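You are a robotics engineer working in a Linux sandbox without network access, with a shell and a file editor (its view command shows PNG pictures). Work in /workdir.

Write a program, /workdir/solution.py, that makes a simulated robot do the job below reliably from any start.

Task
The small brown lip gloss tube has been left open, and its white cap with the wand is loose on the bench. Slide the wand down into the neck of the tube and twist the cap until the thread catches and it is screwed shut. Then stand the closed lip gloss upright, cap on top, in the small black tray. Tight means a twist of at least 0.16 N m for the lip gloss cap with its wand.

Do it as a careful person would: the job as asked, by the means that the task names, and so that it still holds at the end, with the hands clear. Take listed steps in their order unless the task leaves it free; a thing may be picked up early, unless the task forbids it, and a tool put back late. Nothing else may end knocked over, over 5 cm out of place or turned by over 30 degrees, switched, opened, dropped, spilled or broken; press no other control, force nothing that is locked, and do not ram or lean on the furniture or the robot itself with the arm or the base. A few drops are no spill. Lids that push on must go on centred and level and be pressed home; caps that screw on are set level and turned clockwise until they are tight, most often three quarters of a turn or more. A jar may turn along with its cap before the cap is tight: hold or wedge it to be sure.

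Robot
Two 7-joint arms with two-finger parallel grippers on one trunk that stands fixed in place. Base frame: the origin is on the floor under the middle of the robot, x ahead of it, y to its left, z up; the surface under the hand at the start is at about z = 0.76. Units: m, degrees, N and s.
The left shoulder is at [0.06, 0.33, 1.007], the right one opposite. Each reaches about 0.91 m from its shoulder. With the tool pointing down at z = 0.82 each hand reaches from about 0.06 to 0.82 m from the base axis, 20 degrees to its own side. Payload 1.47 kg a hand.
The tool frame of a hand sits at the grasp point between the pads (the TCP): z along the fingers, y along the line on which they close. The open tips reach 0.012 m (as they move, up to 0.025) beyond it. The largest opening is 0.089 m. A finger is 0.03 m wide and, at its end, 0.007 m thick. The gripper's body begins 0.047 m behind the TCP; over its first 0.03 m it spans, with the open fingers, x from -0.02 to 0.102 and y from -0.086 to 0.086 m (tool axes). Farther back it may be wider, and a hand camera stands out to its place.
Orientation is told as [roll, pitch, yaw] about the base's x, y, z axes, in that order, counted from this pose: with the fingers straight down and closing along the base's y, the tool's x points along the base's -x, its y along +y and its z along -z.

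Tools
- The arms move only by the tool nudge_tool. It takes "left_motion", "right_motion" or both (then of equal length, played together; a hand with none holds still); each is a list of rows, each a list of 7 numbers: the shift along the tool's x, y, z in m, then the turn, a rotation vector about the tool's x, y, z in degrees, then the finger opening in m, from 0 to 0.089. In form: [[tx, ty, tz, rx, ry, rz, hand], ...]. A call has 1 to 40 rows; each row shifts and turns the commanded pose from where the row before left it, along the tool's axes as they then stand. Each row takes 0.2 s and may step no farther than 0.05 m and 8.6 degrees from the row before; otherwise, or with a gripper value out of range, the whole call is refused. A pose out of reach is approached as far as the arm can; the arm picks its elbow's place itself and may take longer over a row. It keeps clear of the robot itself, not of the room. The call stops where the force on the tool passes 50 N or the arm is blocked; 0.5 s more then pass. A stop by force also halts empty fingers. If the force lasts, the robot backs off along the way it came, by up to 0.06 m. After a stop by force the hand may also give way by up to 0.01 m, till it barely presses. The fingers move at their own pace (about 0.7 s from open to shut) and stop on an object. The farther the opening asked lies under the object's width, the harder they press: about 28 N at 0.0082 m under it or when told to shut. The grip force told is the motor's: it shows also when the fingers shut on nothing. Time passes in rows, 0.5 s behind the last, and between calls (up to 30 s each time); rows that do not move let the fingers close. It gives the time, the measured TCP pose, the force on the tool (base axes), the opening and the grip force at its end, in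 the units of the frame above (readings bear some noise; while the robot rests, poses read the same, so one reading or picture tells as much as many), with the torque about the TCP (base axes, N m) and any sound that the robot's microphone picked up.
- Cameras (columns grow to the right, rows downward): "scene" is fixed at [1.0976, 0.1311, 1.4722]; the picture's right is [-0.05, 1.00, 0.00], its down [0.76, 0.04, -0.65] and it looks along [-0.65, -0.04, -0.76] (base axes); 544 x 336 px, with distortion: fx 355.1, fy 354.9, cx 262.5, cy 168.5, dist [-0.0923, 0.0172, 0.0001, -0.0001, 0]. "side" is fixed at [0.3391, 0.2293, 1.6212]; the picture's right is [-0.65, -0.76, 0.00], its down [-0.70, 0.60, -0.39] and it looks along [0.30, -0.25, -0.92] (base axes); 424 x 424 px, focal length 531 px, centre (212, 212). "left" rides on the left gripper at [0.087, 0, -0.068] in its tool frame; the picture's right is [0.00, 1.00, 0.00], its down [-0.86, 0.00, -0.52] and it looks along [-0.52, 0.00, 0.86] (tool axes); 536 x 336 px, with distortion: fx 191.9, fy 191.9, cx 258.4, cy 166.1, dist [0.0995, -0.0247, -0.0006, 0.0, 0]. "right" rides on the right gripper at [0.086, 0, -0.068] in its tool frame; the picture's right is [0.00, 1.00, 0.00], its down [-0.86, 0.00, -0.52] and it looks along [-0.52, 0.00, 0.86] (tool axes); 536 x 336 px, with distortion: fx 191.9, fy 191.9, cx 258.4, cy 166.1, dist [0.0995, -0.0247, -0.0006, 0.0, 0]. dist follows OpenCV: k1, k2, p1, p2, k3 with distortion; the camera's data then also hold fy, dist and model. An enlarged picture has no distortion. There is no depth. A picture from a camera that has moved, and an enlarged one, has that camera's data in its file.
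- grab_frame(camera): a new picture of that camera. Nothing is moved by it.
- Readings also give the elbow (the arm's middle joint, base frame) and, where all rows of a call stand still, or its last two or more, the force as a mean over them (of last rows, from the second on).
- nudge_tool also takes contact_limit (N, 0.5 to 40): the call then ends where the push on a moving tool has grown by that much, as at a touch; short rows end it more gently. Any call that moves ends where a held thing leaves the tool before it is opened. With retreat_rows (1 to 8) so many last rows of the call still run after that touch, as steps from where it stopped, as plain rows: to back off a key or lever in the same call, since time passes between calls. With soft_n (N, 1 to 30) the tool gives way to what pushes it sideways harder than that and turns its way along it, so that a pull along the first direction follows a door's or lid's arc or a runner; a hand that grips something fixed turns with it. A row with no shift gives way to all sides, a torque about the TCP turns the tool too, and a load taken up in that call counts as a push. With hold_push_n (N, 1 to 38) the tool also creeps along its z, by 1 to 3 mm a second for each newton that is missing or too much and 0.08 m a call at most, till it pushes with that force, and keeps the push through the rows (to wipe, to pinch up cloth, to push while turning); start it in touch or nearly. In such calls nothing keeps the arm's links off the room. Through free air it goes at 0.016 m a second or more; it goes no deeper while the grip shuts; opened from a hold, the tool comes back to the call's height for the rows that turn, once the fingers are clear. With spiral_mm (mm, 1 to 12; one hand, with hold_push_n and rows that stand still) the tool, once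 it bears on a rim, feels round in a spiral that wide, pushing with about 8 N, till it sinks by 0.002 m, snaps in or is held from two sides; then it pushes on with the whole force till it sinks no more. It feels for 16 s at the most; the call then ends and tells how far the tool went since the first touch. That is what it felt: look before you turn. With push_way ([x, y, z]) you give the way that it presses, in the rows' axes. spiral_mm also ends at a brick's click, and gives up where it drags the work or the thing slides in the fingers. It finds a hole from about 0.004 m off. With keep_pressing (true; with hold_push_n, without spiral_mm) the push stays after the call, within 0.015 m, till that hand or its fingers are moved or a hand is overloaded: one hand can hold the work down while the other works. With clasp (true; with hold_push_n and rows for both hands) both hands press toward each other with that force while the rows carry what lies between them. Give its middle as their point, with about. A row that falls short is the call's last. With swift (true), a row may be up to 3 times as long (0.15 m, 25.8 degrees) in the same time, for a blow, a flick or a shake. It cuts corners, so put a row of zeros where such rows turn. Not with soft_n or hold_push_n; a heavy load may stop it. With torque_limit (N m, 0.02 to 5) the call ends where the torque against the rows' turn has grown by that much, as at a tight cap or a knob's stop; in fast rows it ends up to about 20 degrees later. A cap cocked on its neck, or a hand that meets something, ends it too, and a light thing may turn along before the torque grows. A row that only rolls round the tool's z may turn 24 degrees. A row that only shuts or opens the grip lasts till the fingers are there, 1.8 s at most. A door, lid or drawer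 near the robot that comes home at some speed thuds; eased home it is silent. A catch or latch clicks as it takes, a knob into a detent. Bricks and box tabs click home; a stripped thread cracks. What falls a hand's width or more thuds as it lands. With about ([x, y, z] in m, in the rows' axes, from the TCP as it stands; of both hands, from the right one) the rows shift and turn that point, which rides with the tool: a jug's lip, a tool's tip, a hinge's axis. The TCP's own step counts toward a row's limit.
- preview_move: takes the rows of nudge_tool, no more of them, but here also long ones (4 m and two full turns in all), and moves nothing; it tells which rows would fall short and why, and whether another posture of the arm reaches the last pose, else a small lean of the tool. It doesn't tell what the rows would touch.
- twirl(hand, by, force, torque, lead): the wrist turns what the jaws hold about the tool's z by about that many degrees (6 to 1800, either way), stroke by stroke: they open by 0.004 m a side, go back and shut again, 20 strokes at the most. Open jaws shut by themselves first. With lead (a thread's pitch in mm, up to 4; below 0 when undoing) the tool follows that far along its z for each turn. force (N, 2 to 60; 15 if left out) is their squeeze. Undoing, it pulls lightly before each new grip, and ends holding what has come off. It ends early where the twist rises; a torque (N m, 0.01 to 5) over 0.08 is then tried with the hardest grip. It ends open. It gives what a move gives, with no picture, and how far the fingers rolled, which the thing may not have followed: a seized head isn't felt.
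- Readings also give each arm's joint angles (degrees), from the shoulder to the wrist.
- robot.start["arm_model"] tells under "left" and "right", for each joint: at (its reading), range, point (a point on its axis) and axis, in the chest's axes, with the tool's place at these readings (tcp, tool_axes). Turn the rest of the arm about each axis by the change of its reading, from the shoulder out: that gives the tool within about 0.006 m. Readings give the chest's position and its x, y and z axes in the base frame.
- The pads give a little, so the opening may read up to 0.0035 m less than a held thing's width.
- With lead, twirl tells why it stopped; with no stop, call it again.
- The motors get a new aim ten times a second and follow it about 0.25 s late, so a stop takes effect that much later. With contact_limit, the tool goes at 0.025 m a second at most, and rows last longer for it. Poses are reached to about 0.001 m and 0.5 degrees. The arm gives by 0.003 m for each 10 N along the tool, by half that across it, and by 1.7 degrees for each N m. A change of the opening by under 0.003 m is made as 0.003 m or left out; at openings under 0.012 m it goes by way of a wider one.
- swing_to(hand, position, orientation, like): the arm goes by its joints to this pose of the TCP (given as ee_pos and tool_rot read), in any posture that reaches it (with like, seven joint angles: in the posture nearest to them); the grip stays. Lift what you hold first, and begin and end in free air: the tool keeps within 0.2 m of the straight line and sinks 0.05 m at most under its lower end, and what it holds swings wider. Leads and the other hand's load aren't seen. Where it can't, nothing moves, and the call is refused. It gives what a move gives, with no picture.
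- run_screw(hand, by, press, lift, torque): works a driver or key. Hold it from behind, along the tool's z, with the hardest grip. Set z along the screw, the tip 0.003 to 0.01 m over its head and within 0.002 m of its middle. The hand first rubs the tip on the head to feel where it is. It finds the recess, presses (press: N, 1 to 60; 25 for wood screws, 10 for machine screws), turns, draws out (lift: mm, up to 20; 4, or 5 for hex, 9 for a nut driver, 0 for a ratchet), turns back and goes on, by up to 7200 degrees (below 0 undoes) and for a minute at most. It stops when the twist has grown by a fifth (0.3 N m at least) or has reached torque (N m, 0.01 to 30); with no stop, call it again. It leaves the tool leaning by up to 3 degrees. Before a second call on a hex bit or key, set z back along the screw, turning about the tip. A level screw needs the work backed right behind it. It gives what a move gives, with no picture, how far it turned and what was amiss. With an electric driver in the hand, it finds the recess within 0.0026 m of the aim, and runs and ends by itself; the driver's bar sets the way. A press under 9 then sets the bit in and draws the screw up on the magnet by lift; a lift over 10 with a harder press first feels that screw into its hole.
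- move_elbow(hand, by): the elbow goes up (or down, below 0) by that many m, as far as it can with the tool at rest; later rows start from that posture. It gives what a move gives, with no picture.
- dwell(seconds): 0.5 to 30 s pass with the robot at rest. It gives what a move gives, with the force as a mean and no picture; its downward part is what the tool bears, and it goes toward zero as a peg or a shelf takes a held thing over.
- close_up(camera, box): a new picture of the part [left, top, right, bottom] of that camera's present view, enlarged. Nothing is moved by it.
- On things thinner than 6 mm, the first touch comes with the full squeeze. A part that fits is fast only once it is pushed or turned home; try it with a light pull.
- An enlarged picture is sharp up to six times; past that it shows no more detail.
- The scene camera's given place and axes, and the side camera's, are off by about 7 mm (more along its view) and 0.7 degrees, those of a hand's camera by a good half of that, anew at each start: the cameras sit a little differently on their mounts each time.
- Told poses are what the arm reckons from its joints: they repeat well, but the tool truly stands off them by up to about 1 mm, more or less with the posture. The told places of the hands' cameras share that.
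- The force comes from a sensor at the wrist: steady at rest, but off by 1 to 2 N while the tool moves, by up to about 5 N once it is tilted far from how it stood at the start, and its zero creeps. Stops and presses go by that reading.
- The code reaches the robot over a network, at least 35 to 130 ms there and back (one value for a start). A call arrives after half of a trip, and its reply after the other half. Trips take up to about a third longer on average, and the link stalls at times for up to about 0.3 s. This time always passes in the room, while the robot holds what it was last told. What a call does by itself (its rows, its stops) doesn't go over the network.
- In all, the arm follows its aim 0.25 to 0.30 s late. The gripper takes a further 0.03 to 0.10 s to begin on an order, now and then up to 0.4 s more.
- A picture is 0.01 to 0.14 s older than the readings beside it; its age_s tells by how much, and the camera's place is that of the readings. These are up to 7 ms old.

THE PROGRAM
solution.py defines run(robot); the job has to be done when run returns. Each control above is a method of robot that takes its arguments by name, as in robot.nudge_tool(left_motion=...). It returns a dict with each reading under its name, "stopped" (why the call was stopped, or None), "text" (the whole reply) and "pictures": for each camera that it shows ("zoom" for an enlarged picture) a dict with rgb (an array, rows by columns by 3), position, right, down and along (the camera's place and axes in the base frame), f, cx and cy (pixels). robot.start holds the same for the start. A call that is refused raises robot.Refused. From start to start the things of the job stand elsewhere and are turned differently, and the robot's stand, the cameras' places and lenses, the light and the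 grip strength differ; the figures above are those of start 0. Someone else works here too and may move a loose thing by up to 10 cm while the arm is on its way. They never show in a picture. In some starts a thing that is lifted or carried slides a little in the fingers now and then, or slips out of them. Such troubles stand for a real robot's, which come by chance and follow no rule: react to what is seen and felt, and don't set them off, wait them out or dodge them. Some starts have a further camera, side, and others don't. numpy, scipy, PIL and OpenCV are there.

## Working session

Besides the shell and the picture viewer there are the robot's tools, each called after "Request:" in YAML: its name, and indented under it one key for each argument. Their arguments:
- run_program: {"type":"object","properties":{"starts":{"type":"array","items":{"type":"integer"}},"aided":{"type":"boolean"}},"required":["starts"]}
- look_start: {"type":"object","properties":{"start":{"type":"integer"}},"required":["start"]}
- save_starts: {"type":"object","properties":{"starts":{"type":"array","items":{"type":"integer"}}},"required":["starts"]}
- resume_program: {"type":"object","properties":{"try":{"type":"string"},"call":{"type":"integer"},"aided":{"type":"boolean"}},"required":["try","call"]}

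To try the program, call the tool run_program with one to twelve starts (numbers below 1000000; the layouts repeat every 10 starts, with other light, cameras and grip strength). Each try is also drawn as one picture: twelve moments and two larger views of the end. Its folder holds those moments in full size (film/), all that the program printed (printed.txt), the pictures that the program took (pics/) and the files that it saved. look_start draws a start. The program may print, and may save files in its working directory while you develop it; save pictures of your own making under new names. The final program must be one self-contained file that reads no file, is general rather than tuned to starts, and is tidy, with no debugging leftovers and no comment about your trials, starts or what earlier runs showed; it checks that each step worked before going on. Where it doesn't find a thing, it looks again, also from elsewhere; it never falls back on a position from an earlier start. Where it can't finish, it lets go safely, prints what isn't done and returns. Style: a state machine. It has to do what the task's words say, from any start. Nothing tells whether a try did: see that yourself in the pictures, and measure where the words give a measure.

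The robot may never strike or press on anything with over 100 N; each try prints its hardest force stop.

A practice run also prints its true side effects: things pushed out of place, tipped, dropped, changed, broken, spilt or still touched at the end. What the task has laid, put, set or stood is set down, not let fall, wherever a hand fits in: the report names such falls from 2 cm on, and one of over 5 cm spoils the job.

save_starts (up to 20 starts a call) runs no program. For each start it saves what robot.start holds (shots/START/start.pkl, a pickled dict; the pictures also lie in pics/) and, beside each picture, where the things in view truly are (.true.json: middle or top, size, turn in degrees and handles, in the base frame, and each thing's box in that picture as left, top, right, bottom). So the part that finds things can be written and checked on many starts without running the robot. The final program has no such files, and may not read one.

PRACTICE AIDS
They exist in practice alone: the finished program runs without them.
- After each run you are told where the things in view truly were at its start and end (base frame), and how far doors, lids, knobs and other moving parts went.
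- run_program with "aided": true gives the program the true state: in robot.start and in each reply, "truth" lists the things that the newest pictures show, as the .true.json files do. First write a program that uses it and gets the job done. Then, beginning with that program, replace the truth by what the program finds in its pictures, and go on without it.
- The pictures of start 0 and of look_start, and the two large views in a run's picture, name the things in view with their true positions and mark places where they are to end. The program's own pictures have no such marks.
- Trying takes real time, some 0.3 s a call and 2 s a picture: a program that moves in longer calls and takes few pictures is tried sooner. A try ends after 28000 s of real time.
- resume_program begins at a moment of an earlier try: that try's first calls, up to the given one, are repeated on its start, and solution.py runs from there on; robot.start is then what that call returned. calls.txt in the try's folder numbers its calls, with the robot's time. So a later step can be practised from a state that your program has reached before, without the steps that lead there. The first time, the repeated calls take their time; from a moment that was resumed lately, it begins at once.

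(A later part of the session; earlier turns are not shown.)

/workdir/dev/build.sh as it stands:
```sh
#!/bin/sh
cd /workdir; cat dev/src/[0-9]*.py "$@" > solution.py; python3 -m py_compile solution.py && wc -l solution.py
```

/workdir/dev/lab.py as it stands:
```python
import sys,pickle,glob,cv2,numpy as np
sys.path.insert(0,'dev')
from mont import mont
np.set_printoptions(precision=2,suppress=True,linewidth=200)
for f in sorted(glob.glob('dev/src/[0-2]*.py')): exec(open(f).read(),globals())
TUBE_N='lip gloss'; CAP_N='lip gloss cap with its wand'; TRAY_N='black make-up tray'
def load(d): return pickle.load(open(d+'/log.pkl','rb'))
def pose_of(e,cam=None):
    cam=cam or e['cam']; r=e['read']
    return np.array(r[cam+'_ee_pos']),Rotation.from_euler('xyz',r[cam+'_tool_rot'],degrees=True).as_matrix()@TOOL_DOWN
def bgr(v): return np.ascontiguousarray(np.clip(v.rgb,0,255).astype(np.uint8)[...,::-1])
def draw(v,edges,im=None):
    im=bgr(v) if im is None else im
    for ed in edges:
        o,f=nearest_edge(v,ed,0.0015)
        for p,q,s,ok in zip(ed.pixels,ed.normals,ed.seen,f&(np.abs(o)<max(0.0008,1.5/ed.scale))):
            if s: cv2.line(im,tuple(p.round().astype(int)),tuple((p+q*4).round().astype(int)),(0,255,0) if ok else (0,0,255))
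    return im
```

```bash
cd /workdir && dev/build.sh && cp solution.py dev/final_b.py && grep -n -i -E "truth|open\(.*\"|pickle|hook|debug|start [0-9]|trial" solution.py; python3 -m pyflakes solution.py 2>/dev/null; tail -5 solution.py
```

```text
1264 solution.py
304:    trials = np.array(list(itertools.product(*(grain * np.arange(-n, n + 1) for n in (spans / grain).astype(int)))))
305:    scores = -0.05 * np.abs(trials / spans).sum(axis=1)
307:        places = edge.pixels + np.tensordot(trials, slopes, 1)
310:    lengths = trials[scores.argmax()]
        return False


def run(robot):
    Job(robot).run()
```

Request:
run_program:
  starts: [50,51,52,53,54,55,56,57,58,59]

```text
start 50: the program ran to its end; ended at 532 s after 382 calls; force stops 0; side effects: none; picture: runs/050_start50/film.png
truly, at the start (base frame, m): lip gloss middle [0.59, 0.12, 0.767], turned -90.0 degrees; black make-up tray top [0.779, 0.133, 0.763], turned -101.0 degrees; lip gloss cap with its wand middle [0.609, 0.0, 0.767], turned -90.0 degrees; make-up tray middle [0.779, 0.133, 0.772], turned -101.0 degrees
truly, at the end (base frame, m): lip gloss middle [0.782, 0.133, 0.794], turned -92.0 degrees; black make-up tray top [0.779, 0.133, 0.763], turned -101.0 degrees; lip gloss cap with its wand middle [0.782, 0.133, 0.807], turned -122.0 degrees; make-up tray middle [0.779, 0.133, 0.772], turned -101.0 degrees; lipstick cap middle [0.938, 0.106, 0.806], turned 174.0 degrees; lipstick cap middle [0.937, 0.081, 0.816], turned 172.0 degrees; slim lipstick cap middle [0.936, 0.057, 0.828], turned 170.0 degrees; slim lipstick middle [0.936, 0.057, 0.8], turned 170.0 degrees; lipstick cap middle [0.962, 0.102, 0.808], turned 169.0 degrees; eye pencil middle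 [0.919, -0.018, 0.835], turned -89.0 degrees; lipstick cap middle [0.963, 0.077, 0.814], turned 176.0 degrees; lip crayon middle [0.944, -0.017, 0.827], turned -91.0 degrees; mini mascara cap with its wand middle [0.987, 0.074, 0.796], turned 172.0 degrees; blue lip balm cap middle [0.993, 0.099, 0.804], turned 172.0 degrees; blusher brush middle [0.964, -0.021, 0.833], turned -89.0 degrees; mini mascara middle [0.987, 0.074, 0.784], turned 172.0 degrees
take_wand: the tube slipped out of the right hand
take_wand: the tube slipped out of the right hand
take_tube: the right hand met something beside the tube
take_tube: the right hand met something beside the tube
put_by: the tube slipped out of the right hand
set_down: the lip gloss slipped out of the left hand
The lip gloss is screwed shut and stands in the tray.

start 51: the program ran to its end; ended at 188 s after 139 calls; force stops 0; side effects: none; picture: runs/050_start51/film.png
truly, at the start (base frame, m): lip gloss middle [0.54, 0.07, 0.767], turned -90.0 degrees; black make-up tray top [0.681, 0.108, 0.763], turned 149.0 degrees; lip gloss cap with its wand middle [0.559, -0.05, 0.767], turned -90.0 degrees; make-up tray middle [0.681, 0.108, 0.772], turned 149.0 degrees
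truly, at the end (base frame, m): lip gloss middle [0.677, 0.11, 0.794], turned 138.0 degrees; black make-up tray top [0.681, 0.108, 0.763], turned 149.0 degrees; lip gloss cap with its wand middle [0.677, 0.11, 0.807], turned 47.0 degrees; make-up tray middle [0.681, 0.108, 0.772], turned 149.0 degrees; eye pencil middle [0.869, -0.068, 0.835], turned -89.0 degrees; lipstick cap middle [0.888, 0.056, 0.806], turned 174.0 degrees; lipstick cap middle [0.887, 0.031, 0.816], turned 172.0 degrees; slim lipstick cap middle [0.886, 0.007, 0.828], turned 170.0 degrees; lipstick cap middle [0.912, 0.052, 0.808], turned 169.0 degrees; lip crayon middle [0.894, -0.067, 0.827], turned -91.0 degrees; lipstick cap middle [0.913, 0.027, 0.814], turned 176.0 degrees; blusher brush middle [0.914, -0.071, 0.833], turned -89.0 degrees; blue lip balm cap middle [0.943, 0.049, 0.804], turned 172.0 degrees; mini mascara cap with its wand middle [0.937, 0.024, 0.796], turned 172.0 degrees; liner brush middle [0.945, -0.084, 0.847], turned -89.0 degrees; concealer stick cap middle [0.972, 0.025, 0.835], turned 172.0 degrees
take_tube: the tube is no longer where it was seen
The lip gloss is screwed shut and stands in the tray.

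start 52: the program ran to its end; ended at 316 s after 276 calls; force stops 0; side effects: none; picture: runs/050_start52/film.png
truly, at the start (base frame, m): lip gloss middle [0.59, 0.12, 0.767], turned -90.0 degrees; black make-up tray top [0.73, 0.092, 0.763], turned 177.0 degrees; lip gloss cap with its wand middle [0.609, 0.0, 0.767], turned -90.0 degrees; make-up tray middle [0.73, 0.092, 0.772], turned 177.0 degrees; eye pencil middle [0.919, -0.018, 0.835], turned -89.0 degrees
truly, at the end (base frame, m): lip gloss middle [0.731, 0.094, 0.794], turned 143.0 degrees; black make-up tray top [0.73, 0.092, 0.763], turned 177.0 degrees; lip gloss cap with its wand middle [0.731, 0.094, 0.807], turned 24.0 degrees; make-up tray middle [0.73, 0.092, 0.772], turned 177.0 degrees; slim lipstick cap middle [0.936, 0.057, 0.828], turned 170.0 degrees; lipstick cap middle [0.937, 0.081, 0.816], turned 172.0 degrees; lipstick cap middle [0.938, 0.106, 0.806], turned 174.0 degrees; eye pencil middle [0.919, -0.018, 0.835], turned -89.0 degrees; lipstick cap middle [0.962, 0.102, 0.808], turned 169.0 degrees; lipstick cap middle [0.963, 0.077, 0.814], turned 176.0 degrees; lip crayon middle [0.944, -0.017, 0.827], turned -91.0 degrees; blusher brush middle [0.964, -0.021, 0.833], turned -89.0 degrees; mini mascara cap with its wand middle [0.987, 0.074, 0.796], turned 172.0 degrees; blue lip balm cap middle [0.993, 0.099, 0.804], turned 172.0 degrees; concealer stick cap middle [1.022, 0.075, 0.835], turned 172.0 degrees; liner brush middle [0.995, -0.034, 0.847], turned -89.0 degrees
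size_up: the tube slipped out of the right hand
set_down: the lip gloss slipped out of the left hand
The lip gloss is screwed shut and stands in the tray.

start 53: the program ran to its end; ended at 176 s after 131 calls; force stops 0; side effects: none; picture: runs/050_start53/film.png
truly, at the start (base frame, m): lip gloss middle [0.49, 0.02, 0.767], turned -90.0 degrees; black make-up tray top [0.597, -0.216, 0.763], turned -71.0 degrees; make-up tray middle [0.597, -0.216, 0.772], turned -71.0 degrees; lip gloss cap with its wand middle [0.509, -0.1, 0.767], turned -90.0 degrees; eye pencil middle [0.819, -0.118, 0.835], turned -89.0 degrees
truly, at the end (base frame, m): lip gloss middle [0.595, -0.214, 0.794], turned 14.0 degrees; black make-up tray top [0.597, -0.216, 0.763], turned -71.0 degrees; lip gloss cap with its wand middle [0.595, -0.214, 0.807], turned 133.0 degrees; make-up tray middle [0.597, -0.216, 0.772], turned -71.0 degrees; lipstick cap middle [0.838, 0.006, 0.806], turned 174.0 degrees; lipstick cap middle [0.837, -0.019, 0.816], turned 172.0 degrees; slim lipstick cap middle [0.836, -0.043, 0.828], turned 170.0 degrees; slim lipstick middle [0.836, -0.043, 0.8], turned 170.0 degrees; lipstick cap middle [0.862, 0.003, 0.808], turned 169.0 degrees; eye pencil middle [0.819, -0.118, 0.835], turned -89.0 degrees; lipstick cap middle [0.863, -0.023, 0.814], turned 176.0 degrees; lip crayon middle [0.844, -0.117, 0.827], turned -91.0 degrees; blue lip balm cap middle [0.893, -0.001, 0.804], turned 172.0 degrees; mini mascara cap with its wand middle [0.887, -0.026, 0.796], turned 172.0 degrees; blusher brush middle [0.864, -0.121, 0.833], turned -89.0 degrees; mini mascara middle [0.887, -0.026, 0.784], turned 172.0 degrees
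The lip gloss is screwed shut and stands in the tray.

start 54: the program ran to its end; ended at 235 s after 142 calls; force stops 0; side effects: none; picture: runs/050_start54/film.png
truly, at the start (base frame, m): lip gloss middle [0.49, 0.07, 0.767], turned -90.0 degrees; black make-up tray top [0.711, -0.216, 0.763], turned 123.0 degrees; make-up tray middle [0.711, -0.216, 0.772], turned 123.0 degrees; lip gloss cap with its wand middle [0.509, -0.05, 0.767], turned -90.0 degrees; rubber mallet middle [0.78, -0.485, 0.789], turned 2.0 degrees; eye pencil middle [0.819, -0.068, 0.835], turned -89.0 degrees
truly, at the end (base frame, m): lip gloss middle [0.711, -0.215, 0.794], turned -33.0 degrees; black make-up tray top [0.711, -0.216, 0.763], turned 123.0 degrees; lip gloss cap with its wand middle [0.711, -0.215, 0.807], turned 84.0 degrees; make-up tray middle [0.711, -0.216, 0.772], turned 123.0 degrees; eye pencil middle [0.819, -0.068, 0.835], turned -89.0 degrees; lip crayon middle [0.844, -0.067, 0.827], turned -91.0 degrees; blusher brush middle [0.864, -0.071, 0.833], turned -89.0 degrees; slim lipstick cap middle [0.836, 0.007, 0.828], turned 170.0 degrees; lipstick cap middle [0.837, 0.031, 0.816], turned 172.0 degrees; lipstick cap middle [0.838, 0.056, 0.806], turned 174.0 degrees; liner brush middle [0.895, -0.084, 0.847], turned -89.0 degrees; lipstick cap middle [0.862, 0.053, 0.808], turned 169.0 degrees; lipstick cap middle [0.863, 0.027, 0.814], turned 176.0 degrees; lipstick middle [0.863, 0.027, 0.793], turned 176.0 degrees; mini mascara cap with its wand middle [0.887, 0.024, 0.796], turned 172.0 degrees; blue lip balm cap middle [0.893, 0.049, 0.804], turned 172.0 degrees
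The lip gloss is screwed shut and stands in the tray.

start 55: the program ran to its end; ended at 359 s after 313 calls; force stops 0; side effects: none; picture: runs/050_start55/film.png
truly, at the start (base frame, m): lip gloss middle [0.49, 0.02, 0.767], turned -90.0 degrees; black make-up tray top [0.581, -0.241, 0.763], turned -113.0 degrees; make-up tray middle [0.581, -0.241, 0.772], turned -113.0 degrees; lip gloss cap with its wand middle [0.509, -0.1, 0.767], turned -90.0 degrees; eye pencil middle [0.819, -0.118, 0.835], turned -89.0 degrees; lip crayon middle [0.844, -0.117, 0.827], turned -91.0 degrees; blusher brush middle [0.864, -0.121, 0.833], turned -89.0 degrees; lipstick cap middle [0.837, -0.019, 0.816], turned 172.0 degrees; lipstick cap middle [0.838, 0.006, 0.806], turned 174.0 degrees; slim lipstick cap middle [0.836, -0.043, 0.828], turned 170.0 degrees
truly, at the end (base frame, m): lip gloss middle [0.581, -0.244, 0.794], turned 51.0 degrees; black make-up tray top [0.581, -0.241, 0.763], turned -113.0 degrees; lip gloss cap with its wand middle [0.581, -0.244, 0.807], turned -5.0 degrees; make-up tray middle [0.581, -0.241, 0.772], turned -113.0 degrees; lipstick cap middle [0.838, 0.006, 0.806], turned 174.0 degrees; lipstick cap middle [0.837, -0.019, 0.816], turned 172.0 degrees; slim lipstick cap middle [0.836, -0.043, 0.828], turned 170.0 degrees; lipstick cap middle [0.862, 0.003, 0.808], turned 169.0 degrees; eye pencil middle [0.819, -0.118, 0.835], turned -89.0 degrees; lipstick cap middle [0.863, -0.023, 0.814], turned 176.0 degrees; lip crayon middle [0.844, -0.117, 0.827], turned -91.0 degrees; mini mascara cap with its wand middle [0.887, -0.026, 0.796], turned 172.0 degrees; blue lip balm cap middle [0.893, -0.001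, 0.804], turned 172.0 degrees; blusher brush middle [0.864, -0.121, 0.833], turned -89.0 degrees; concealer stick cap middle [0.922, -0.025, 0.835], turned 172.0 degrees; liner brush middle [0.895, -0.134, 0.847], turned -89.0 degrees
take_tube: the tube is no longer where it was seen
take_wand: the tube slipped out of the left hand
size_up: the tube slipped out of the left hand
insert_wand: the wand slipped out of the right hand
The lip gloss is screwed shut and stands in the tray.

start 56: the program ran to its end; ended at 161 s after 127 calls; force stops 0; side effects: none; picture: runs/050_start56/film.png
truly, at the start (base frame, m): lip gloss middle [0.54, 0.12, 0.767], turned -90.0 degrees; black make-up tray top [0.658, -0.136, 0.763], turned 47.0 degrees; lip gloss cap with its wand middle [0.559, 0.0, 0.767], turned -90.0 degrees; make-up tray middle [0.658, -0.136, 0.772], turned 47.0 degrees
truly, at the end (base frame, m): lip gloss middle [0.661, -0.136, 0.794], turned 4.0 degrees; black make-up tray top [0.658, -0.136, 0.763], turned 47.0 degrees; lip gloss cap with its wand middle [0.661, -0.136, 0.807], turned 120.0 degrees; make-up tray middle [0.658, -0.136, 0.772], turned 47.0 degrees; eye pencil middle [0.869, -0.018, 0.835], turned -89.0 degrees; slim lipstick cap middle [0.886, 0.057, 0.828], turned 170.0 degrees; lipstick cap middle [0.887, 0.081, 0.816], turned 172.0 degrees; lipstick cap middle [0.888, 0.106, 0.806], turned 174.0 degrees; lip crayon middle [0.894, -0.017, 0.827], turned -91.0 degrees; slim lipstick middle [0.886, 0.057, 0.8], turned 170.0 degrees; blusher brush middle [0.914, -0.021, 0.833], turned -89.0 degrees; lipstick cap middle [0.913, 0.077, 0.814], turned 176.0 degrees; lipstick cap middle [0.912, 0.102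, 0.808], turned 169.0 degrees; liner brush middle [0.945, -0.034, 0.847], turned -89.0 degrees; mini mascara cap with its wand middle [0.937, 0.074, 0.796], turned 172.0 degrees; blue lip balm cap middle [0.943, 0.099, 0.804], turned 172.0 degrees
The lip gloss is screwed shut and stands in the tray.

start 57: the program ran to its end; ended at 314 s after 185 calls; force stops 0; side effects: none; picture: runs/050_start57/film.png
truly, at the start (base frame, m): lip gloss middle [0.49, 0.12, 0.767], turned -90.0 degrees; black make-up tray top [0.719, 0.065, 0.763], turned -34.0 degrees; lip gloss cap with its wand middle [0.509, 0.0, 0.767], turned -90.0 degrees; make-up tray middle [0.719, 0.065, 0.772], turned -34.0 degrees
truly, at the end (base frame, m): lip gloss middle [0.715, 0.065, 0.794], turned 108.0 degrees; black make-up tray top [0.719, 0.065, 0.763], turned -34.0 degrees; lip gloss cap with its wand middle [0.715, 0.065, 0.807], turned 17.0 degrees; make-up tray middle [0.719, 0.065, 0.772], turned -34.0 degrees; slim lipstick cap middle [0.836, 0.057, 0.828], turned 170.0 degrees; lipstick cap middle [0.837, 0.081, 0.816], turned 172.0 degrees; eye pencil middle [0.819, -0.018, 0.835], turned -89.0 degrees; lipstick cap middle [0.838, 0.106, 0.806], turned 174.0 degrees; lipstick cap middle [0.863, 0.077, 0.814], turned 176.0 degrees; lipstick cap middle [0.862, 0.103, 0.808], turned 169.0 degrees; lip crayon middle [0.844, -0.017, 0.827], turned -91.0 degrees; blusher brush middle [0.864, -0.021, 0.833], turned -89.0 degrees; mini mascara cap with its wand middle [0.887, 0.074, 0.796], turned 172.0 degrees; blue lip balm cap middle [0.893, 0.099, 0.804], turned 172.0 degrees; concealer stick cap middle [0.922, 0.075, 0.835], turned 172.0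 degrees; liner brush middle [0.895, -0.034, 0.847], turned -89.0 degrees
The lip gloss is screwed shut and stands in the tray.

start 58: the program ran to its end; ended at 211 s after 160 calls; force stops 0; side effects: none; picture: runs/050_start58/film.png
truly, at the start (base frame, m): lip gloss middle [0.54, 0.07, 0.767], turned -90.0 degrees; black make-up tray top [0.667, 0.135, 0.763], turned 132.0 degrees; lip gloss cap with its wand middle [0.559, -0.05, 0.767], turned -90.0 degrees; make-up tray middle [0.667, 0.135, 0.772], turned 132.0 degrees
truly, at the end (base frame, m): lip gloss middle [0.671, 0.134, 0.794], turned -63.0 degrees; black make-up tray top [0.667, 0.135, 0.763], turned 132.0 degrees; lip gloss cap with its wand middle [0.671, 0.134, 0.807], turned 80.0 degrees; make-up tray middle [0.667, 0.135, 0.772], turned 132.0 degrees; eye pencil middle [0.869, -0.068, 0.835], turned -89.0 degrees; lipstick cap middle [0.888, 0.056, 0.806], turned 174.0 degrees; lipstick cap middle [0.887, 0.031, 0.816], turned 172.0 degrees; slim lipstick cap middle [0.886, 0.007, 0.828], turned 170.0 degrees; lip crayon middle [0.894, -0.067, 0.827], turned -91.0 degrees; lipstick cap middle [0.912, 0.052, 0.808], turned 169.0 degrees; blusher brush middle [0.914, -0.071, 0.833], turned -89.0 degrees; lipstick cap middle [0.913, 0.027, 0.814], turned 176.0 degrees; blue lip balm cap middle [0.943, 0.049, 0.804], turned 172.0 degrees; mini mascara cap with its wand middle [0.937, 0.024, 0.796], turned 172.0 degrees; liner brush middle [0.945, -0.084, 0.847], turned -89.0 degrees; concealer stick cap middle [0.972, 0.025, 0.835], turned 172.0 degrees
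take_tube: the tube is no longer where it was seen
The lip gloss is screwed shut and stands in the tray.

start 59: the program ran to its end; ended at 186 s after 152 calls; force stops 0; side effects: none; picture: runs/050_start59/film.png
truly, at the start (base frame, m): lip gloss middle [0.589, 0.07, 0.767], turned -90.0 degrees; black make-up tray top [0.726, 0.196, 0.763], turned 116.0 degrees; lip gloss cap with its wand middle [0.609, -0.05, 0.767], turned -90.0 degrees
truly, at the end (base frame, m): lip gloss middle [0.73, 0.197, 0.794], turned 80.0 degrees; black make-up tray top [0.726, 0.196, 0.763], turned 116.0 degrees; lip gloss cap with its wand middle [0.73, 0.197, 0.807], turned 70.0 degrees; make-up tray middle [0.726, 0.196, 0.772], turned 116.0 degrees; lipstick cap middle [0.938, 0.056, 0.806], turned 174.0 degrees; lipstick cap middle [0.937, 0.031, 0.816], turned 172.0 degrees; slim lipstick cap middle [0.936, 0.007, 0.828], turned 170.0 degrees; eye pencil middle [0.919, -0.068, 0.835], turned -89.0 degrees; lipstick cap middle [0.962, 0.053, 0.808], turned 169.0 degrees; lipstick cap middle [0.963, 0.027, 0.814], turned 176.0 degrees; lip crayon middle [0.944, -0.067, 0.827], turned -91.0 degrees; blue lip balm cap middle [0.993, 0.05, 0.804], turned 172.0 degrees; mini mascara cap with its wand middle [0.987, 0.024, 0.796], turned 172.0 degrees; blusher brush middle [0.964, -0.071, 0.833], turned -89.0 degrees; side hook middle [0.924, 0.525, 0.815], turned 108.0 degrees
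take_tube: the tube is no longer where it was seen
The lip gloss is screwed shut and stands in the tray.
```

View /workdir/runs/050_start50/film.png

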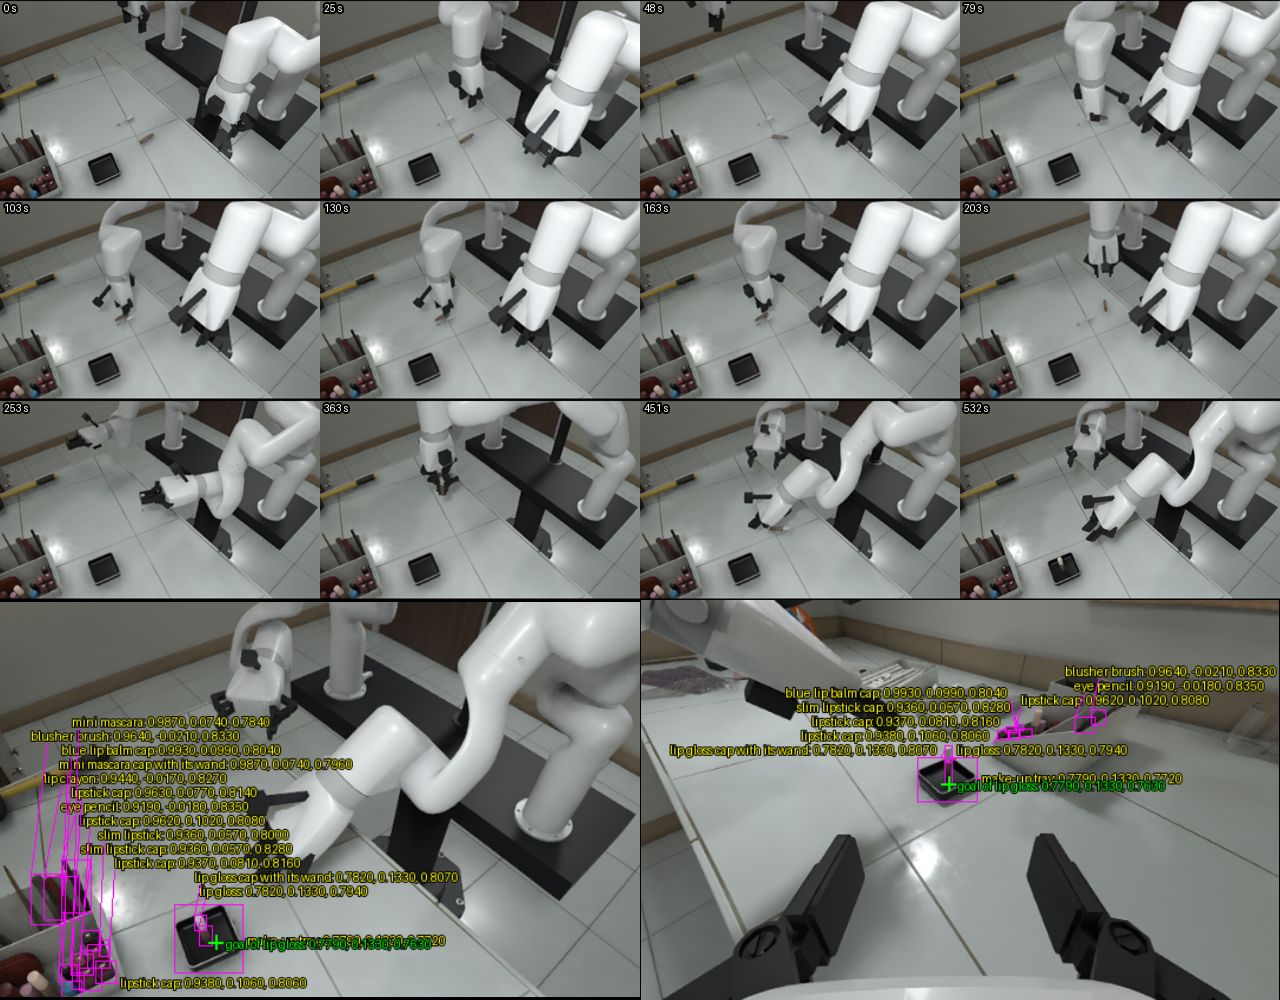

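View /workdir/runs/050_start52/film.png

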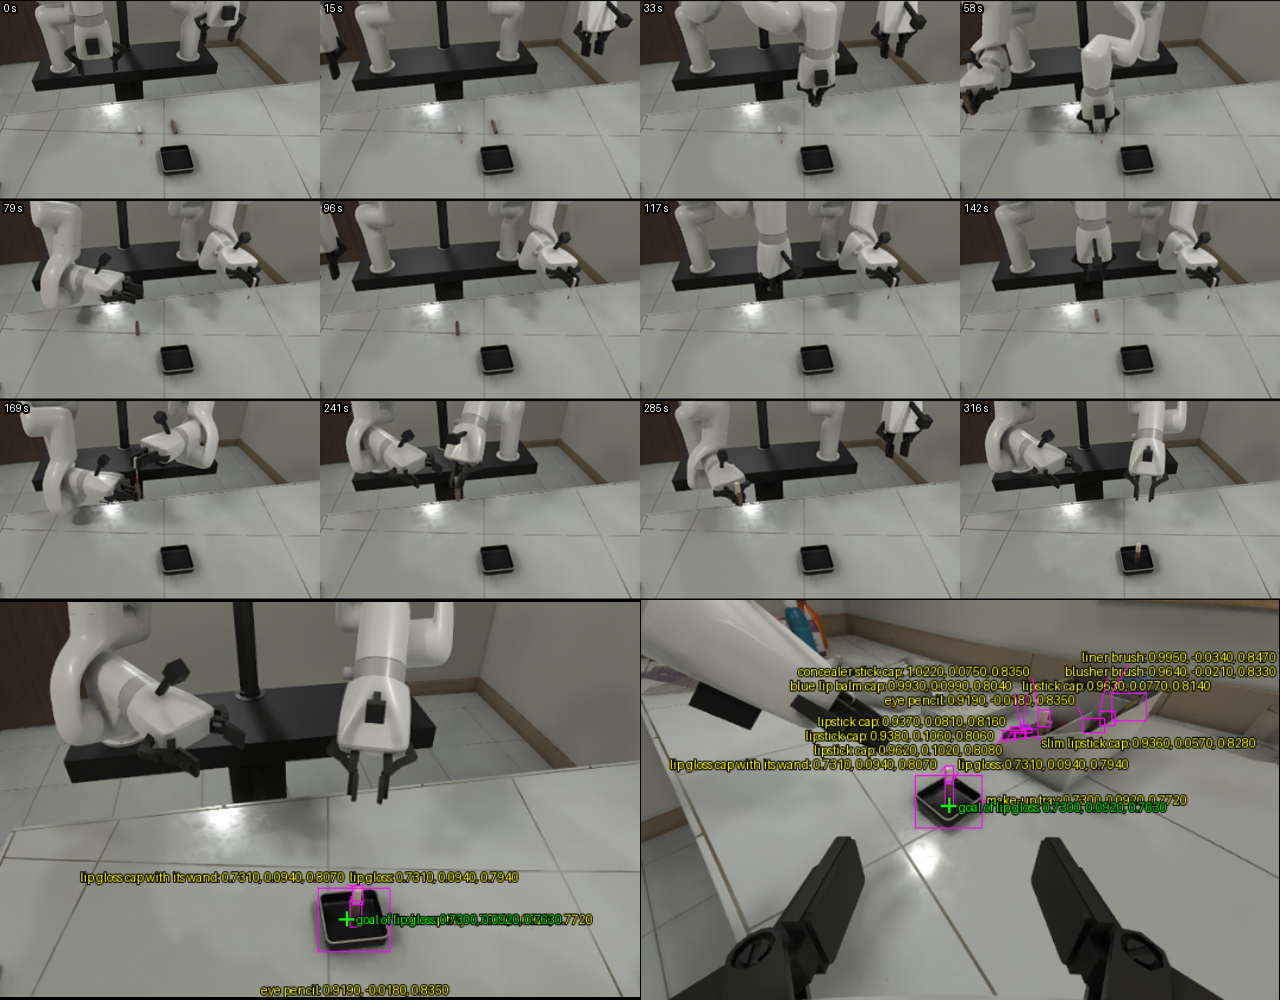

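View /workdir/runs/050_start55/film.png

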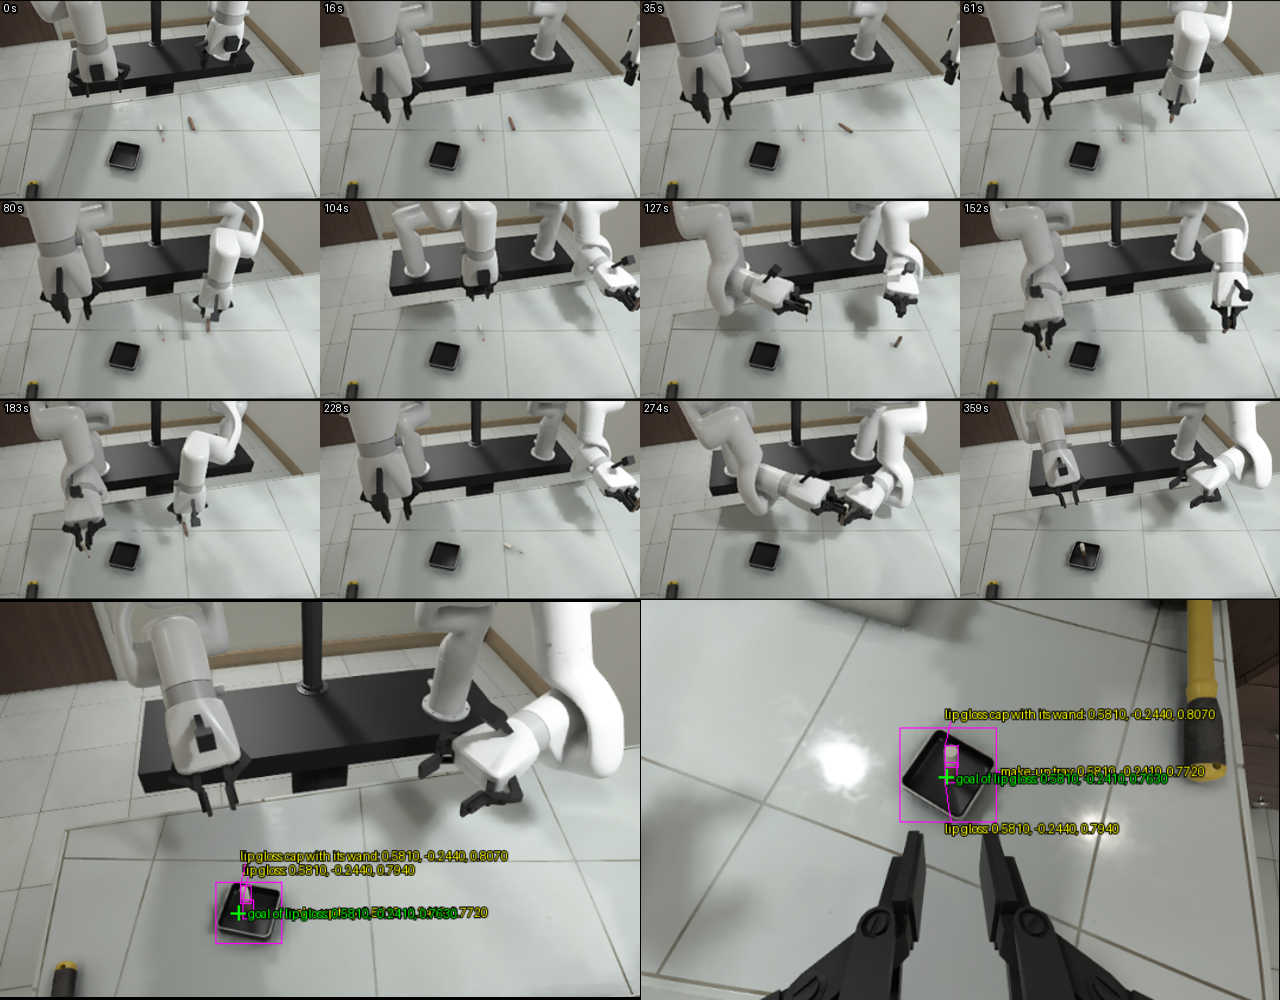

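```bash
cd /workdir && ls runs/050_start50 && for s in 50 51 52 53 54 55 56 57 58 59; do echo "== $s"; grep -n -i -E "twirl" runs/050_start$s/calls.txt | cut -c1-260; done; cat dev/turned.py
```

```text
calls.txt
film
film.png
pics
printed.txt
solution.py
== 50
250:250 324.5 s twirl
== 51
116:116 162.7 s twirl
== 52
201:201 228.4 s twirl
== 53
106:106 147.4 s twirl
== 54
100:100 137.5 s twirl
101:101 179.0 s twirl
== 55
290:290 333.3 s twirl
== 56
102:102 135.1 s twirl
== 57
101:101 127.8 s twirl
102:102 167.9 s twirl
== 58
125:125 172.6 s twirl
== 59
129:129 161.6 s twirl
exec(open('dev/lab.py').read())
for d in sorted(sum((glob.glob(p) for p in sys.argv[1:]),[])):
    try: log=load(d)
    except Exception: continue
    r=[e['truth'] for e in log if e['tag'].endswith('rim_by_sight') and CAP_N in e['truth']]
    if len(r)>1:
        a,b=r[-2:]; dc=a[CAP_N]['yaw']-b[CAP_N]['yaw']; dt=a[TUBE_N]['yaw']-b[TUBE_N]['yaw']
        t=(['']+[l for l in open(d+'/trace.txt') if 'tighten' in l])[-1]
        print(d[5:],'cap',wrap(dc),'tube',wrap(dt),'rel',360+wrap(dc-dt),t.strip()[8:].replace('the torque grew by the amount asked','grew')[:130])
```

```bash
cd /workdir && sed -n '96,125p' runs/050_start54/calls.txt; echo; sed -n '97,165p' runs/050_start57/calls.txt | tr '\n' ';'; echo; cat runs/050_start57/printed.txt; ls runs/050_start57/pics | tail -20; cat dev/hook.py
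```

```text
96 104.9 s nudge_tool
97 106.0 s nudge_tool
98 106.9 s nudge_tool
99 107.8 s nudge_tool
100 137.5 s twirl
101 179.0 s twirl
102 181.5 s nudge_tool
103 182.8 s nudge_tool
104 183.7 s nudge_tool
105 184.8 s nudge_tool
106 185.7 s nudge_tool
107 186.8 s nudge_tool
108 189.4 s nudge_tool
109 190.5 s nudge_tool
110 194.8 s nudge_tool
111 195.9 s nudge_tool
112 198.4 s nudge_tool
113 199.4 s nudge_tool
114 203.7 s nudge_tool
115 204.8 s nudge_tool
116 206.5 s nudge_tool
117 207.6 s nudge_tool
118 208.7 s nudge_tool
119 208.8 s close_up
120 209.9 s nudge_tool
121 212.0 s nudge_tool
122 212.9 s nudge_tool
123 214.2 s nudge_tool
124 215.0 s nudge_tool
125 216.3 s nudge_tool

97 94.9 s nudge_tool;98 95.7 s nudge_tool;99 97.2 s nudge_tool;100 98.2 s nudge_tool;101 127.8 s twirl;102 167.9 s twirl;103 170.3 s nudge_tool;104 171.4 s nudge_tool;105 172.3 s nudge_tool;106 173.4 s nudge_tool;107 174.1 s nudge_tool;108 175.1 s nudge_tool;109 177.5 s nudge_tool;110 178.5 s nudge_tool;111 182.7 s nudge_tool;112 183.7 s nudge_tool;113 186.1 s nudge_tool;114 187.1 s nudge_tool;115 191.2 s nudge_tool;116 192.2 s nudge_tool;117 194.6 s nudge_tool;118 195.5 s nudge_tool;119 199.7 s nudge_tool;120 200.7 s nudge_tool;121 203.1 s nudge_tool;122 204.1 s nudge_tool;123 208.2 s nudge_tool;124 209.2 s nudge_tool;125 211.6 s nudge_tool;126 212.6 s nudge_tool;127 216.7 s nudge_tool;128 217.7 s nudge_tool;129 220.1 s nudge_tool;130 221.0 s nudge_tool;131 225.2 s nudge_tool;132 226.2 s nudge_tool;133 228.6 s nudge_tool;134 229.5 s nudge_tool;135 233.7 s nudge_tool;136 234.7 s nudge_tool;137 237.1 s nudge_tool;138 238.0 s nudge_tool;139 242.2 s nudge_tool;140 243.2 s nudge_tool;141 245.6 s nudge_tool;142 246.5 s nudge_tool;143 250.7 s nudge_tool;144 251.7 s nudge_tool;145 254.0 s nudge_tool;146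 255.0 s nudge_tool;147 259.2 s nudge_tool;148 260.3 s nudge_tool;149 262.7 s nudge_tool;150 263.6 s nudge_tool;151 267.8 s nudge_tool;152 268.8 s nudge_tool;153 271.2 s nudge_tool;154 272.1 s nudge_tool;155 276.3 s nudge_tool;156 277.5 s nudge_tool;157 279.9 s nudge_tool;158 280.8 s nudge_tool;159 285.0 s nudge_tool;160 286.0 s nudge_tool;161 288.1 s nudge_tool;162 289.1 s nudge_tool;163 290.9 s nudge_tool;164 291.0 s close_up;165 292.0 s nudge_tool;
The lip gloss is screwed shut and stands in the tray.
099_zoom.json
099_zoom.png
100_zoom.json
100_zoom.png
105_zoom.json
105_zoom.png
189_zoom.json
189_zoom.png
200_zoom.json
200_zoom.png
203_zoom.json
203_zoom.png
204_zoom.json
204_zoom.png
207_zoom.json
207_zoom.png
210_zoom.json
210_zoom.png
211_zoom.json
211_zoom.png


# ---- dev hook
import pickle, sys
np.set_printoptions(precision=2, suppress=True, linewidth=200)
LOG=[]; T={}; TAG=['']; NAMES={'lip gloss':'tube','lip gloss cap with its wand':'cap','black make-up tray':'tray'}
_call=Rig.call
def _logged(self,tool,**a):
    r=_call(self,tool,**a)
    for t in r.get('truth') or []:
        if t['name'] in NAMES: T[t['name']]=t
    if tool in('grab_frame','close_up'):
        f=sys._getframe(2); names=[]
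        while f and len(names)<6: names.append(f.f_code.co_name); f=f.f_back
        tag=next((n for n in names if n not in('close_up','look','scan','<genexpr>','<listcomp>','confirmed','look_at','look_again','glance_at_tray')),'')
        LOG.append(dict(tag=TAG[0]+':'+tag,tool=tool,cam=a['camera'],pic=list(r['pictures'].values())[0],truth=dict(T),
            shift={k:x.camera_shift for k,x in self.arms.items()},load={k:None if x.load is None else tuple(x.load) for k,x in self.arms.items()},holds={k:x.holds for k,x in self.arms.items()},
            read={k:v for k,v in self.readings.items() if k not in('pictures','truth','text')}))
    elif 'short' in r.get('text','') or 'heard' in r.get('text',''):
        print('   !',[l[:170] for l in r['text'].split('\n') if 'short' in l or 'heard' in l])
    return r
Rig.call=_logged
def _wrap(name):
    f=getattr(Job,name)
    def g(self):
        TAG[0]=name; print(f"[{self.rig.readings['time_s']:.0f}s pic{len(LOG)}] {name}",*[f"{a.name[0]}{a.read('joint angles').round().astype(int).tolist()}" for a in self.rig.arms.values()])
        return f(self)
    g.__name__=name; setattr(Job,name,g)
for n in 'get_ready take_tube take_wand put_by lift_cap size_up insert_wand screw_shut take_over set_down check_result take_stock give_up'.split(): _wrap(n)
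_fit_rod=fit_rod
def fit_rod(view,parts,guess,spans,lowest=0.0,ahead=None,sideways=None):
    k=dict(lowest=lowest,ahead=ahead,sideways=sideways); r,s=_fit_rod(view,parts,guess,spans,**k)
    if sys._getframe(1).f_code.co_name!='find_resting': LOG[-1].setdefault('fits',[]).append((view.origin,[tuple(p) for p in parts],tuple(guess),spans,k,tuple(r),s))
    if sys._getframe(1).f_code.co_name not in('find_resting','<listcomp>','sight_tip_and_mouth'): print('   fit',sys._getframe(1).f_code.co_name,'d',(r.at(0.05)-guess.at(0.05))*1000,'lean',round(angle_between(r.up,UP),1),s)
    return r,s
_s=Job.sight_tip_and_mouth
def _s2(self):
    t,w=_s(self); print('   tip-mouth',(w.foot-t.at(MOUTH))*1000,'lean %.1f %.1f'%(angle_between(t.up,UP),angle_between(w.up,UP))); return t,w
Job.sight_tip_and_mouth=_s2
def _spy(name,fmt):
    f=getattr(Job,name)
    def g(self,*a,**k):
        r=f(self,*a,**k); print('   ',name,fmt(self,r)); return r
    setattr(Job,name,g)
_spy('rim_by_touch',lambda s,r:round(r*1000,1)); _spy('rim_by_sight',lambda s,r:round(r*1000,1))
_spy('twist_to',lambda s,r:('tighten',r,LAST.get('twirl'),LAST.get('stroke'),LAST.get('n'),LAST.get('grip')))
_spy('look_closer',lambda s,r:(r.name,r.posture,r.middle*1000))
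LAST={}
_c2=Rig.call
def _c3(self,tool,**a):
    r=_c2(self,tool,**a)
    if tool=='twirl': LAST['twirl']=(str(r['stopped'])[-36:],r.get('fingers rolled')); LAST['n']=0
    if 'torque_limit' in a: LAST['stroke']=str(r['stopped'])[28:70]; LAST['n']+=1; LAST['grip']=(r['left_gripper_force'],r['right_gripper_force'])
    return r
Rig.call=_c3
for _n in ('grab','free_from_wall','pick','take_standing','lay_down'):
    def _mk(n):
        f=getattr(Job,n)
        def g(self,arm,*a,**k):
            print('    >',n,arm.name[0],{x:(T[y].get('centre') or T[y]['top'],T[y].get('tilt',T[y]['yaw'])) for y,x in NAMES.items() if y in T} if n in('grab','free_from_wall') else '')
            return f(self,arm,*a,**k)
        setattr(Job,n,g)
    _mk(_n)
_sink=Arm.sink
def _sink2(self,h):
    _sink(self,h); p,r=self.pose; print('    sink',round(h,4),'tips',((p+FINGER_TIP*r[:,2])*1000).round(1),np.round(stance_of(r)))
Arm.sink=_sink2
_spy('glance_at_tray',lambda s,r:(r,LOG[-1]['cam'],s.tray*1000,(s.tray-T['black make-up tray']['top'])*1000 if 'black make-up tray' in T else ''))
CHAOS={}; RNG=[None]; DROPS=[0]
_play=Arm.play
def _chaos(self,rows,**o):
    if RNG[0] is None: RNG[0]=np.random.default_rng(int(abs(self.rig.robot.start['left_joint angles'][0])*10)+CHAOS.get('seed',0))
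    p=CHAOS.get(TAG[0],CHAOS.get('any',0))
    if self.holds and not o and len(rows)>1 and DROPS[0]<CHAOS.get('most',0) and RNG[0].random()<1-(1-p)**len(rows):
        DROPS[0]+=1; k=int(RNG[0].integers(min(len(rows),36))); what,self.holds=self.holds,None
        part=[[*map(float,r),0.0 if i<k else 0.022] for i,r in enumerate(rows[:k+3])]
        self.rig.call('nudge_tool',**{self.name+'_motion':part}); self.aim=self.pose; self.opening=0.022
        raise Slip(f'CHAOS drop of {what} near {self.pose[0].round(2)}')
    return _play(self,rows,**o)
Arm.play=_chaos
START=[None]
_sg=Job.sight_gloss; OVER=[0]
def _sg2(self):
    if OVER[0]<CHAOS.get('over',0):
        OVER[0]+=1; c=self.capper; g=np.random.default_rng(int(abs(self.rig.robot.start['left_joint angles'][0])*10)+CHAOS.get('seed',0)+OVER[0])
        a,d,b=stance_of(c.aim[1]); c.move(c.aim[0]+np.r_[g.uniform(-0.035,0.02),g.uniform(-0.035,0.035),0.012],a,d+g.uniform(-14,14),g.uniform(-14,14))
        c.open(0.03); self.rig.call('dwell',seconds=1.0); raise Slip('CHAOS drop over the tray')
    return _sg(self)
Job.sight_gloss=_sg2
import io,contextlib
def run(robot):
    out=io.StringIO()
    try:
        with contextlib.redirect_stdout(out): 
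            if 'left' not in robot.start.get('pictures',{}):
                robot.start['pictures']={}
                for c in ('left','right','scene','side'):
                    try: robot.start['pictures'].update(robot.grab_frame(camera=c)['pictures'])
                    except robot.Refused: pass
            job=Job(robot)
            if START[0]: START[0](job)
            job.run()
    finally:
        pickle.dump(LOG,open('log.pkl','wb')); open('trace.txt','w').write(out.getvalue())
        print('\n'.join(l[:150] for l in out.getvalue().split('\n') if l[:1] not in '[ ' or 'tighten' in l))
```

View /workdir/runs/050_start57/film.png

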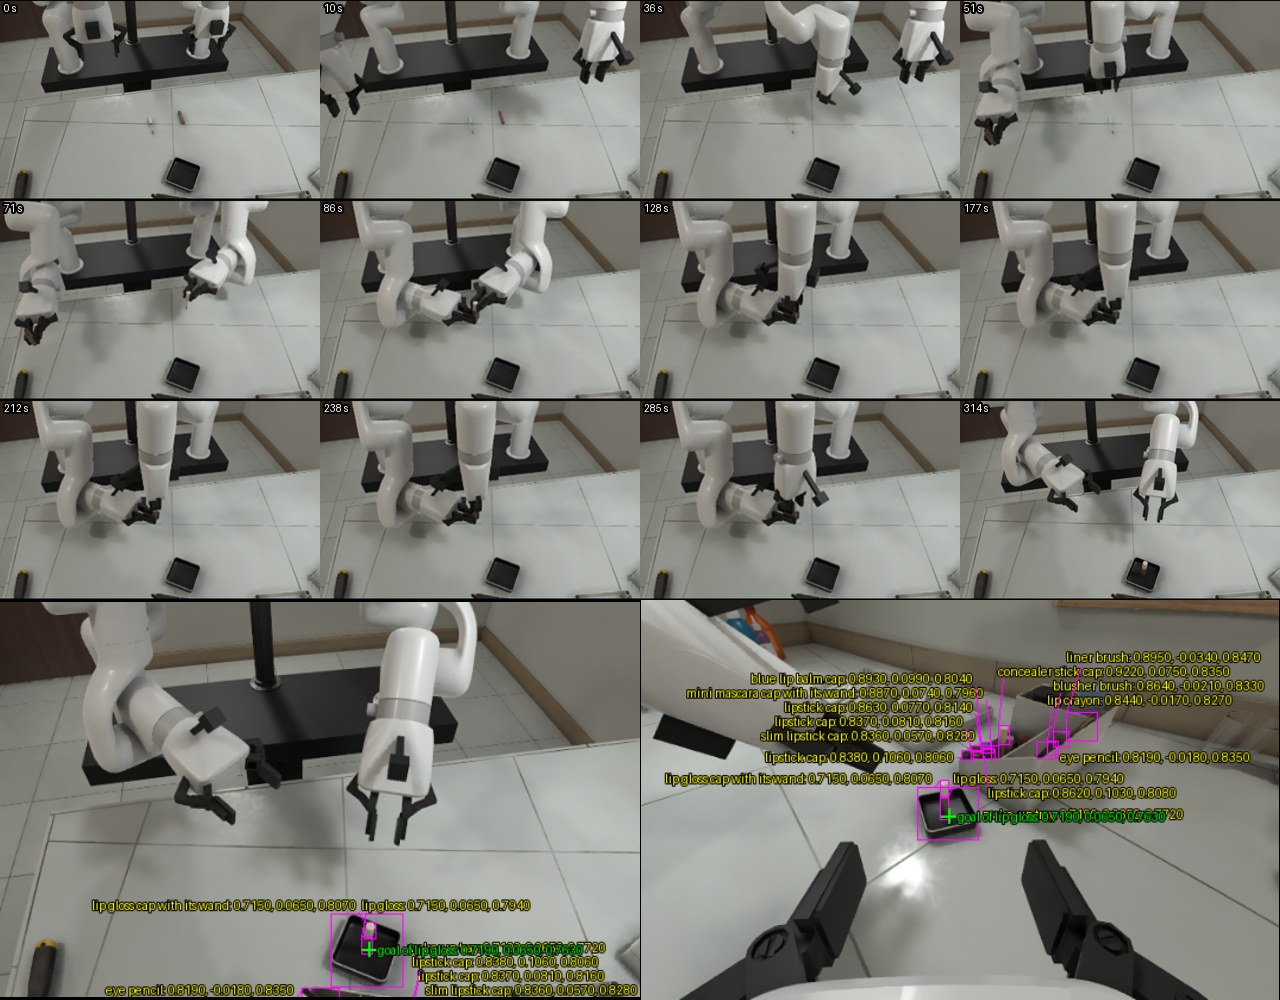

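```bash
cd /workdir && ls -t dev | head -70; ls runs | tr '\n' ' ' | cut -c1-3000; grep -h tighten runs/0[34]*/trace.txt | cut -c1-200 | grep -v "torque asked" | head -40
```

```text
final_b.py
align.py
w46.py
m.png
w46b.py
src_v5
pm.py
final_a.py
hook.py
src
trayfit2.py
src_v4
trayfit.py
trayset.pkl
traystat.py
trayerr.py
e10.py
c.py
e9.py
q.py
e8.py
after.txt
e7.py
e6.py
before.txt
e5.py
set.pkl
e4.py
src_v3
intray.py
e3.py
turned.py
e2.py
e1.py
col.py
x1.py
evalfind.py
t2.py
t1.py
mkset.py
refit.py
ed.py
src_v2
src_v1
show.py
build.sh
old_arm.py
lab.py
shifts.pkl
cams.pkl
dump.py
collect.py
m2.png
m1.png
lib0.py
mont.py
002_start0 003_start0 004_start0 005_start0 006_start11 007_start11 008_start0 009_start11 010_start0 011_start0 012_start0 013_start0 014_start0 015_start0 016_start0 017_start1 017_start3 018_start20 018_start22 018_start24 018_start25 018_start26 018_start27 018_start28 018_start29 018_start3 019_start21 019_start24 020_start20 020_start22 020_start3 021_start22 022_start20 023_start20 024_start20 025_start20 025_start22 025_start24 025_start3 026_start22 026_start3 027_start22 027_start3 028_start22 028_start3 028_start30 028_start31 029_start31 030_start31 031_start5 031_start6 031_start7 031_start8 031_start9 032_start24 032_start3 032_start5 032_start6 033_start3 034_start3 035_start3 036_start3 037_start3 038_start3 039_start3 040_start3 041_start3 042_start3 043_start3 044_start3 045_start10 045_start12 045_start14 045_start17 046_start40 046_start41 046_start42 046_start43 046_start44 046_start45 046_start46 046_start47 046_start48 046_start49 047_start46 048_start46 049_start20 049_start21 049_start23 049_start25 049_start26 049_start29 050_start50 050_start51 050_start52 050_start53 050_start54 050_start55 050_start56 050_start57 050_start58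 050_start59 
    twist_to ('tighten', True, (' the strokes slip, at about 0.16 N m', 310.0), ': the torque grew by the amount asked; the', 1, (21.8, 21.9))
    twist_to ('tighten', False, (' the strokes slip, at about 0.16 N m', 310.0), '', 11, (21.5, 22.0))
    twist_to ('tighten', True, (' the strokes slip, at about 0.16 N m', 310.0), ': the torque grew by the amount asked; the', 14, (22.0, 21.9))
    twist_to ('tighten', True, (' the strokes slip, at about 0.18 N m', 340.0), ': the torque grew by the amount asked; the', 1, (22.7, 22.9))
    twist_to ('tighten', True, (' the strokes slip, at about 0.18 N m', 340.0), ': the torque grew by the amount asked; the', 5, (22.6, 22.3))
    twist_to ('tighten', True, ('None', 450.0), '): the torque grew by the amount asked; th', 1, (19.8, 19.9))
    twist_to ('tighten', False, ('None', 450.0), '', 11, (19.9, 19.8))
    twist_to ('tighten', True, ('None', 450.0), '): the torque grew by the amount asked; th', 12, (19.7, 20.0))
    twist_to ('tighten', True, (' the strokes slip, at about 0.18 N m', 410.0), ': the torque grew by the amount asked; the', 1, (21.7, 22.2))
    twist_to ('tighten', False, (' the strokes slip, at about 0.18 N m', 410.0), '', 11, (22.2, 22.7))
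    twist_to ('tighten', True, (' the strokes slip, at about 0.18 N m', 410.0), ': the torque grew by the amount asked; the', 12, (22.0, 22.3))
    twist_to ('tighten', True, (' the strokes slip, at about 0.16 N m', 352.0), '): the torque grew by the amount asked; th', 1, (21.4, 21.7))
    twist_to ('tighten', False, (' the strokes slip, at about 0.16 N m', 352.0), '', 11, (22.4, 21.2))
    twist_to ('tighten', True, (' the strokes slip, at about 0.16 N m', 352.0), '): the torque grew by the amount asked; th', 13, (21.7, 21.6))
    twist_to ('tighten', True, (' the strokes slip, at about 0.18 N m', 340.0), '): the torque grew by the amount asked; th', 1, (27.8, 27.7))
    twist_to ('tighten', True, (' the strokes slip, at about 0.18 N m', 340.0), '): the torque grew by the amount asked; th', 2, (28.4, 27.9))
```

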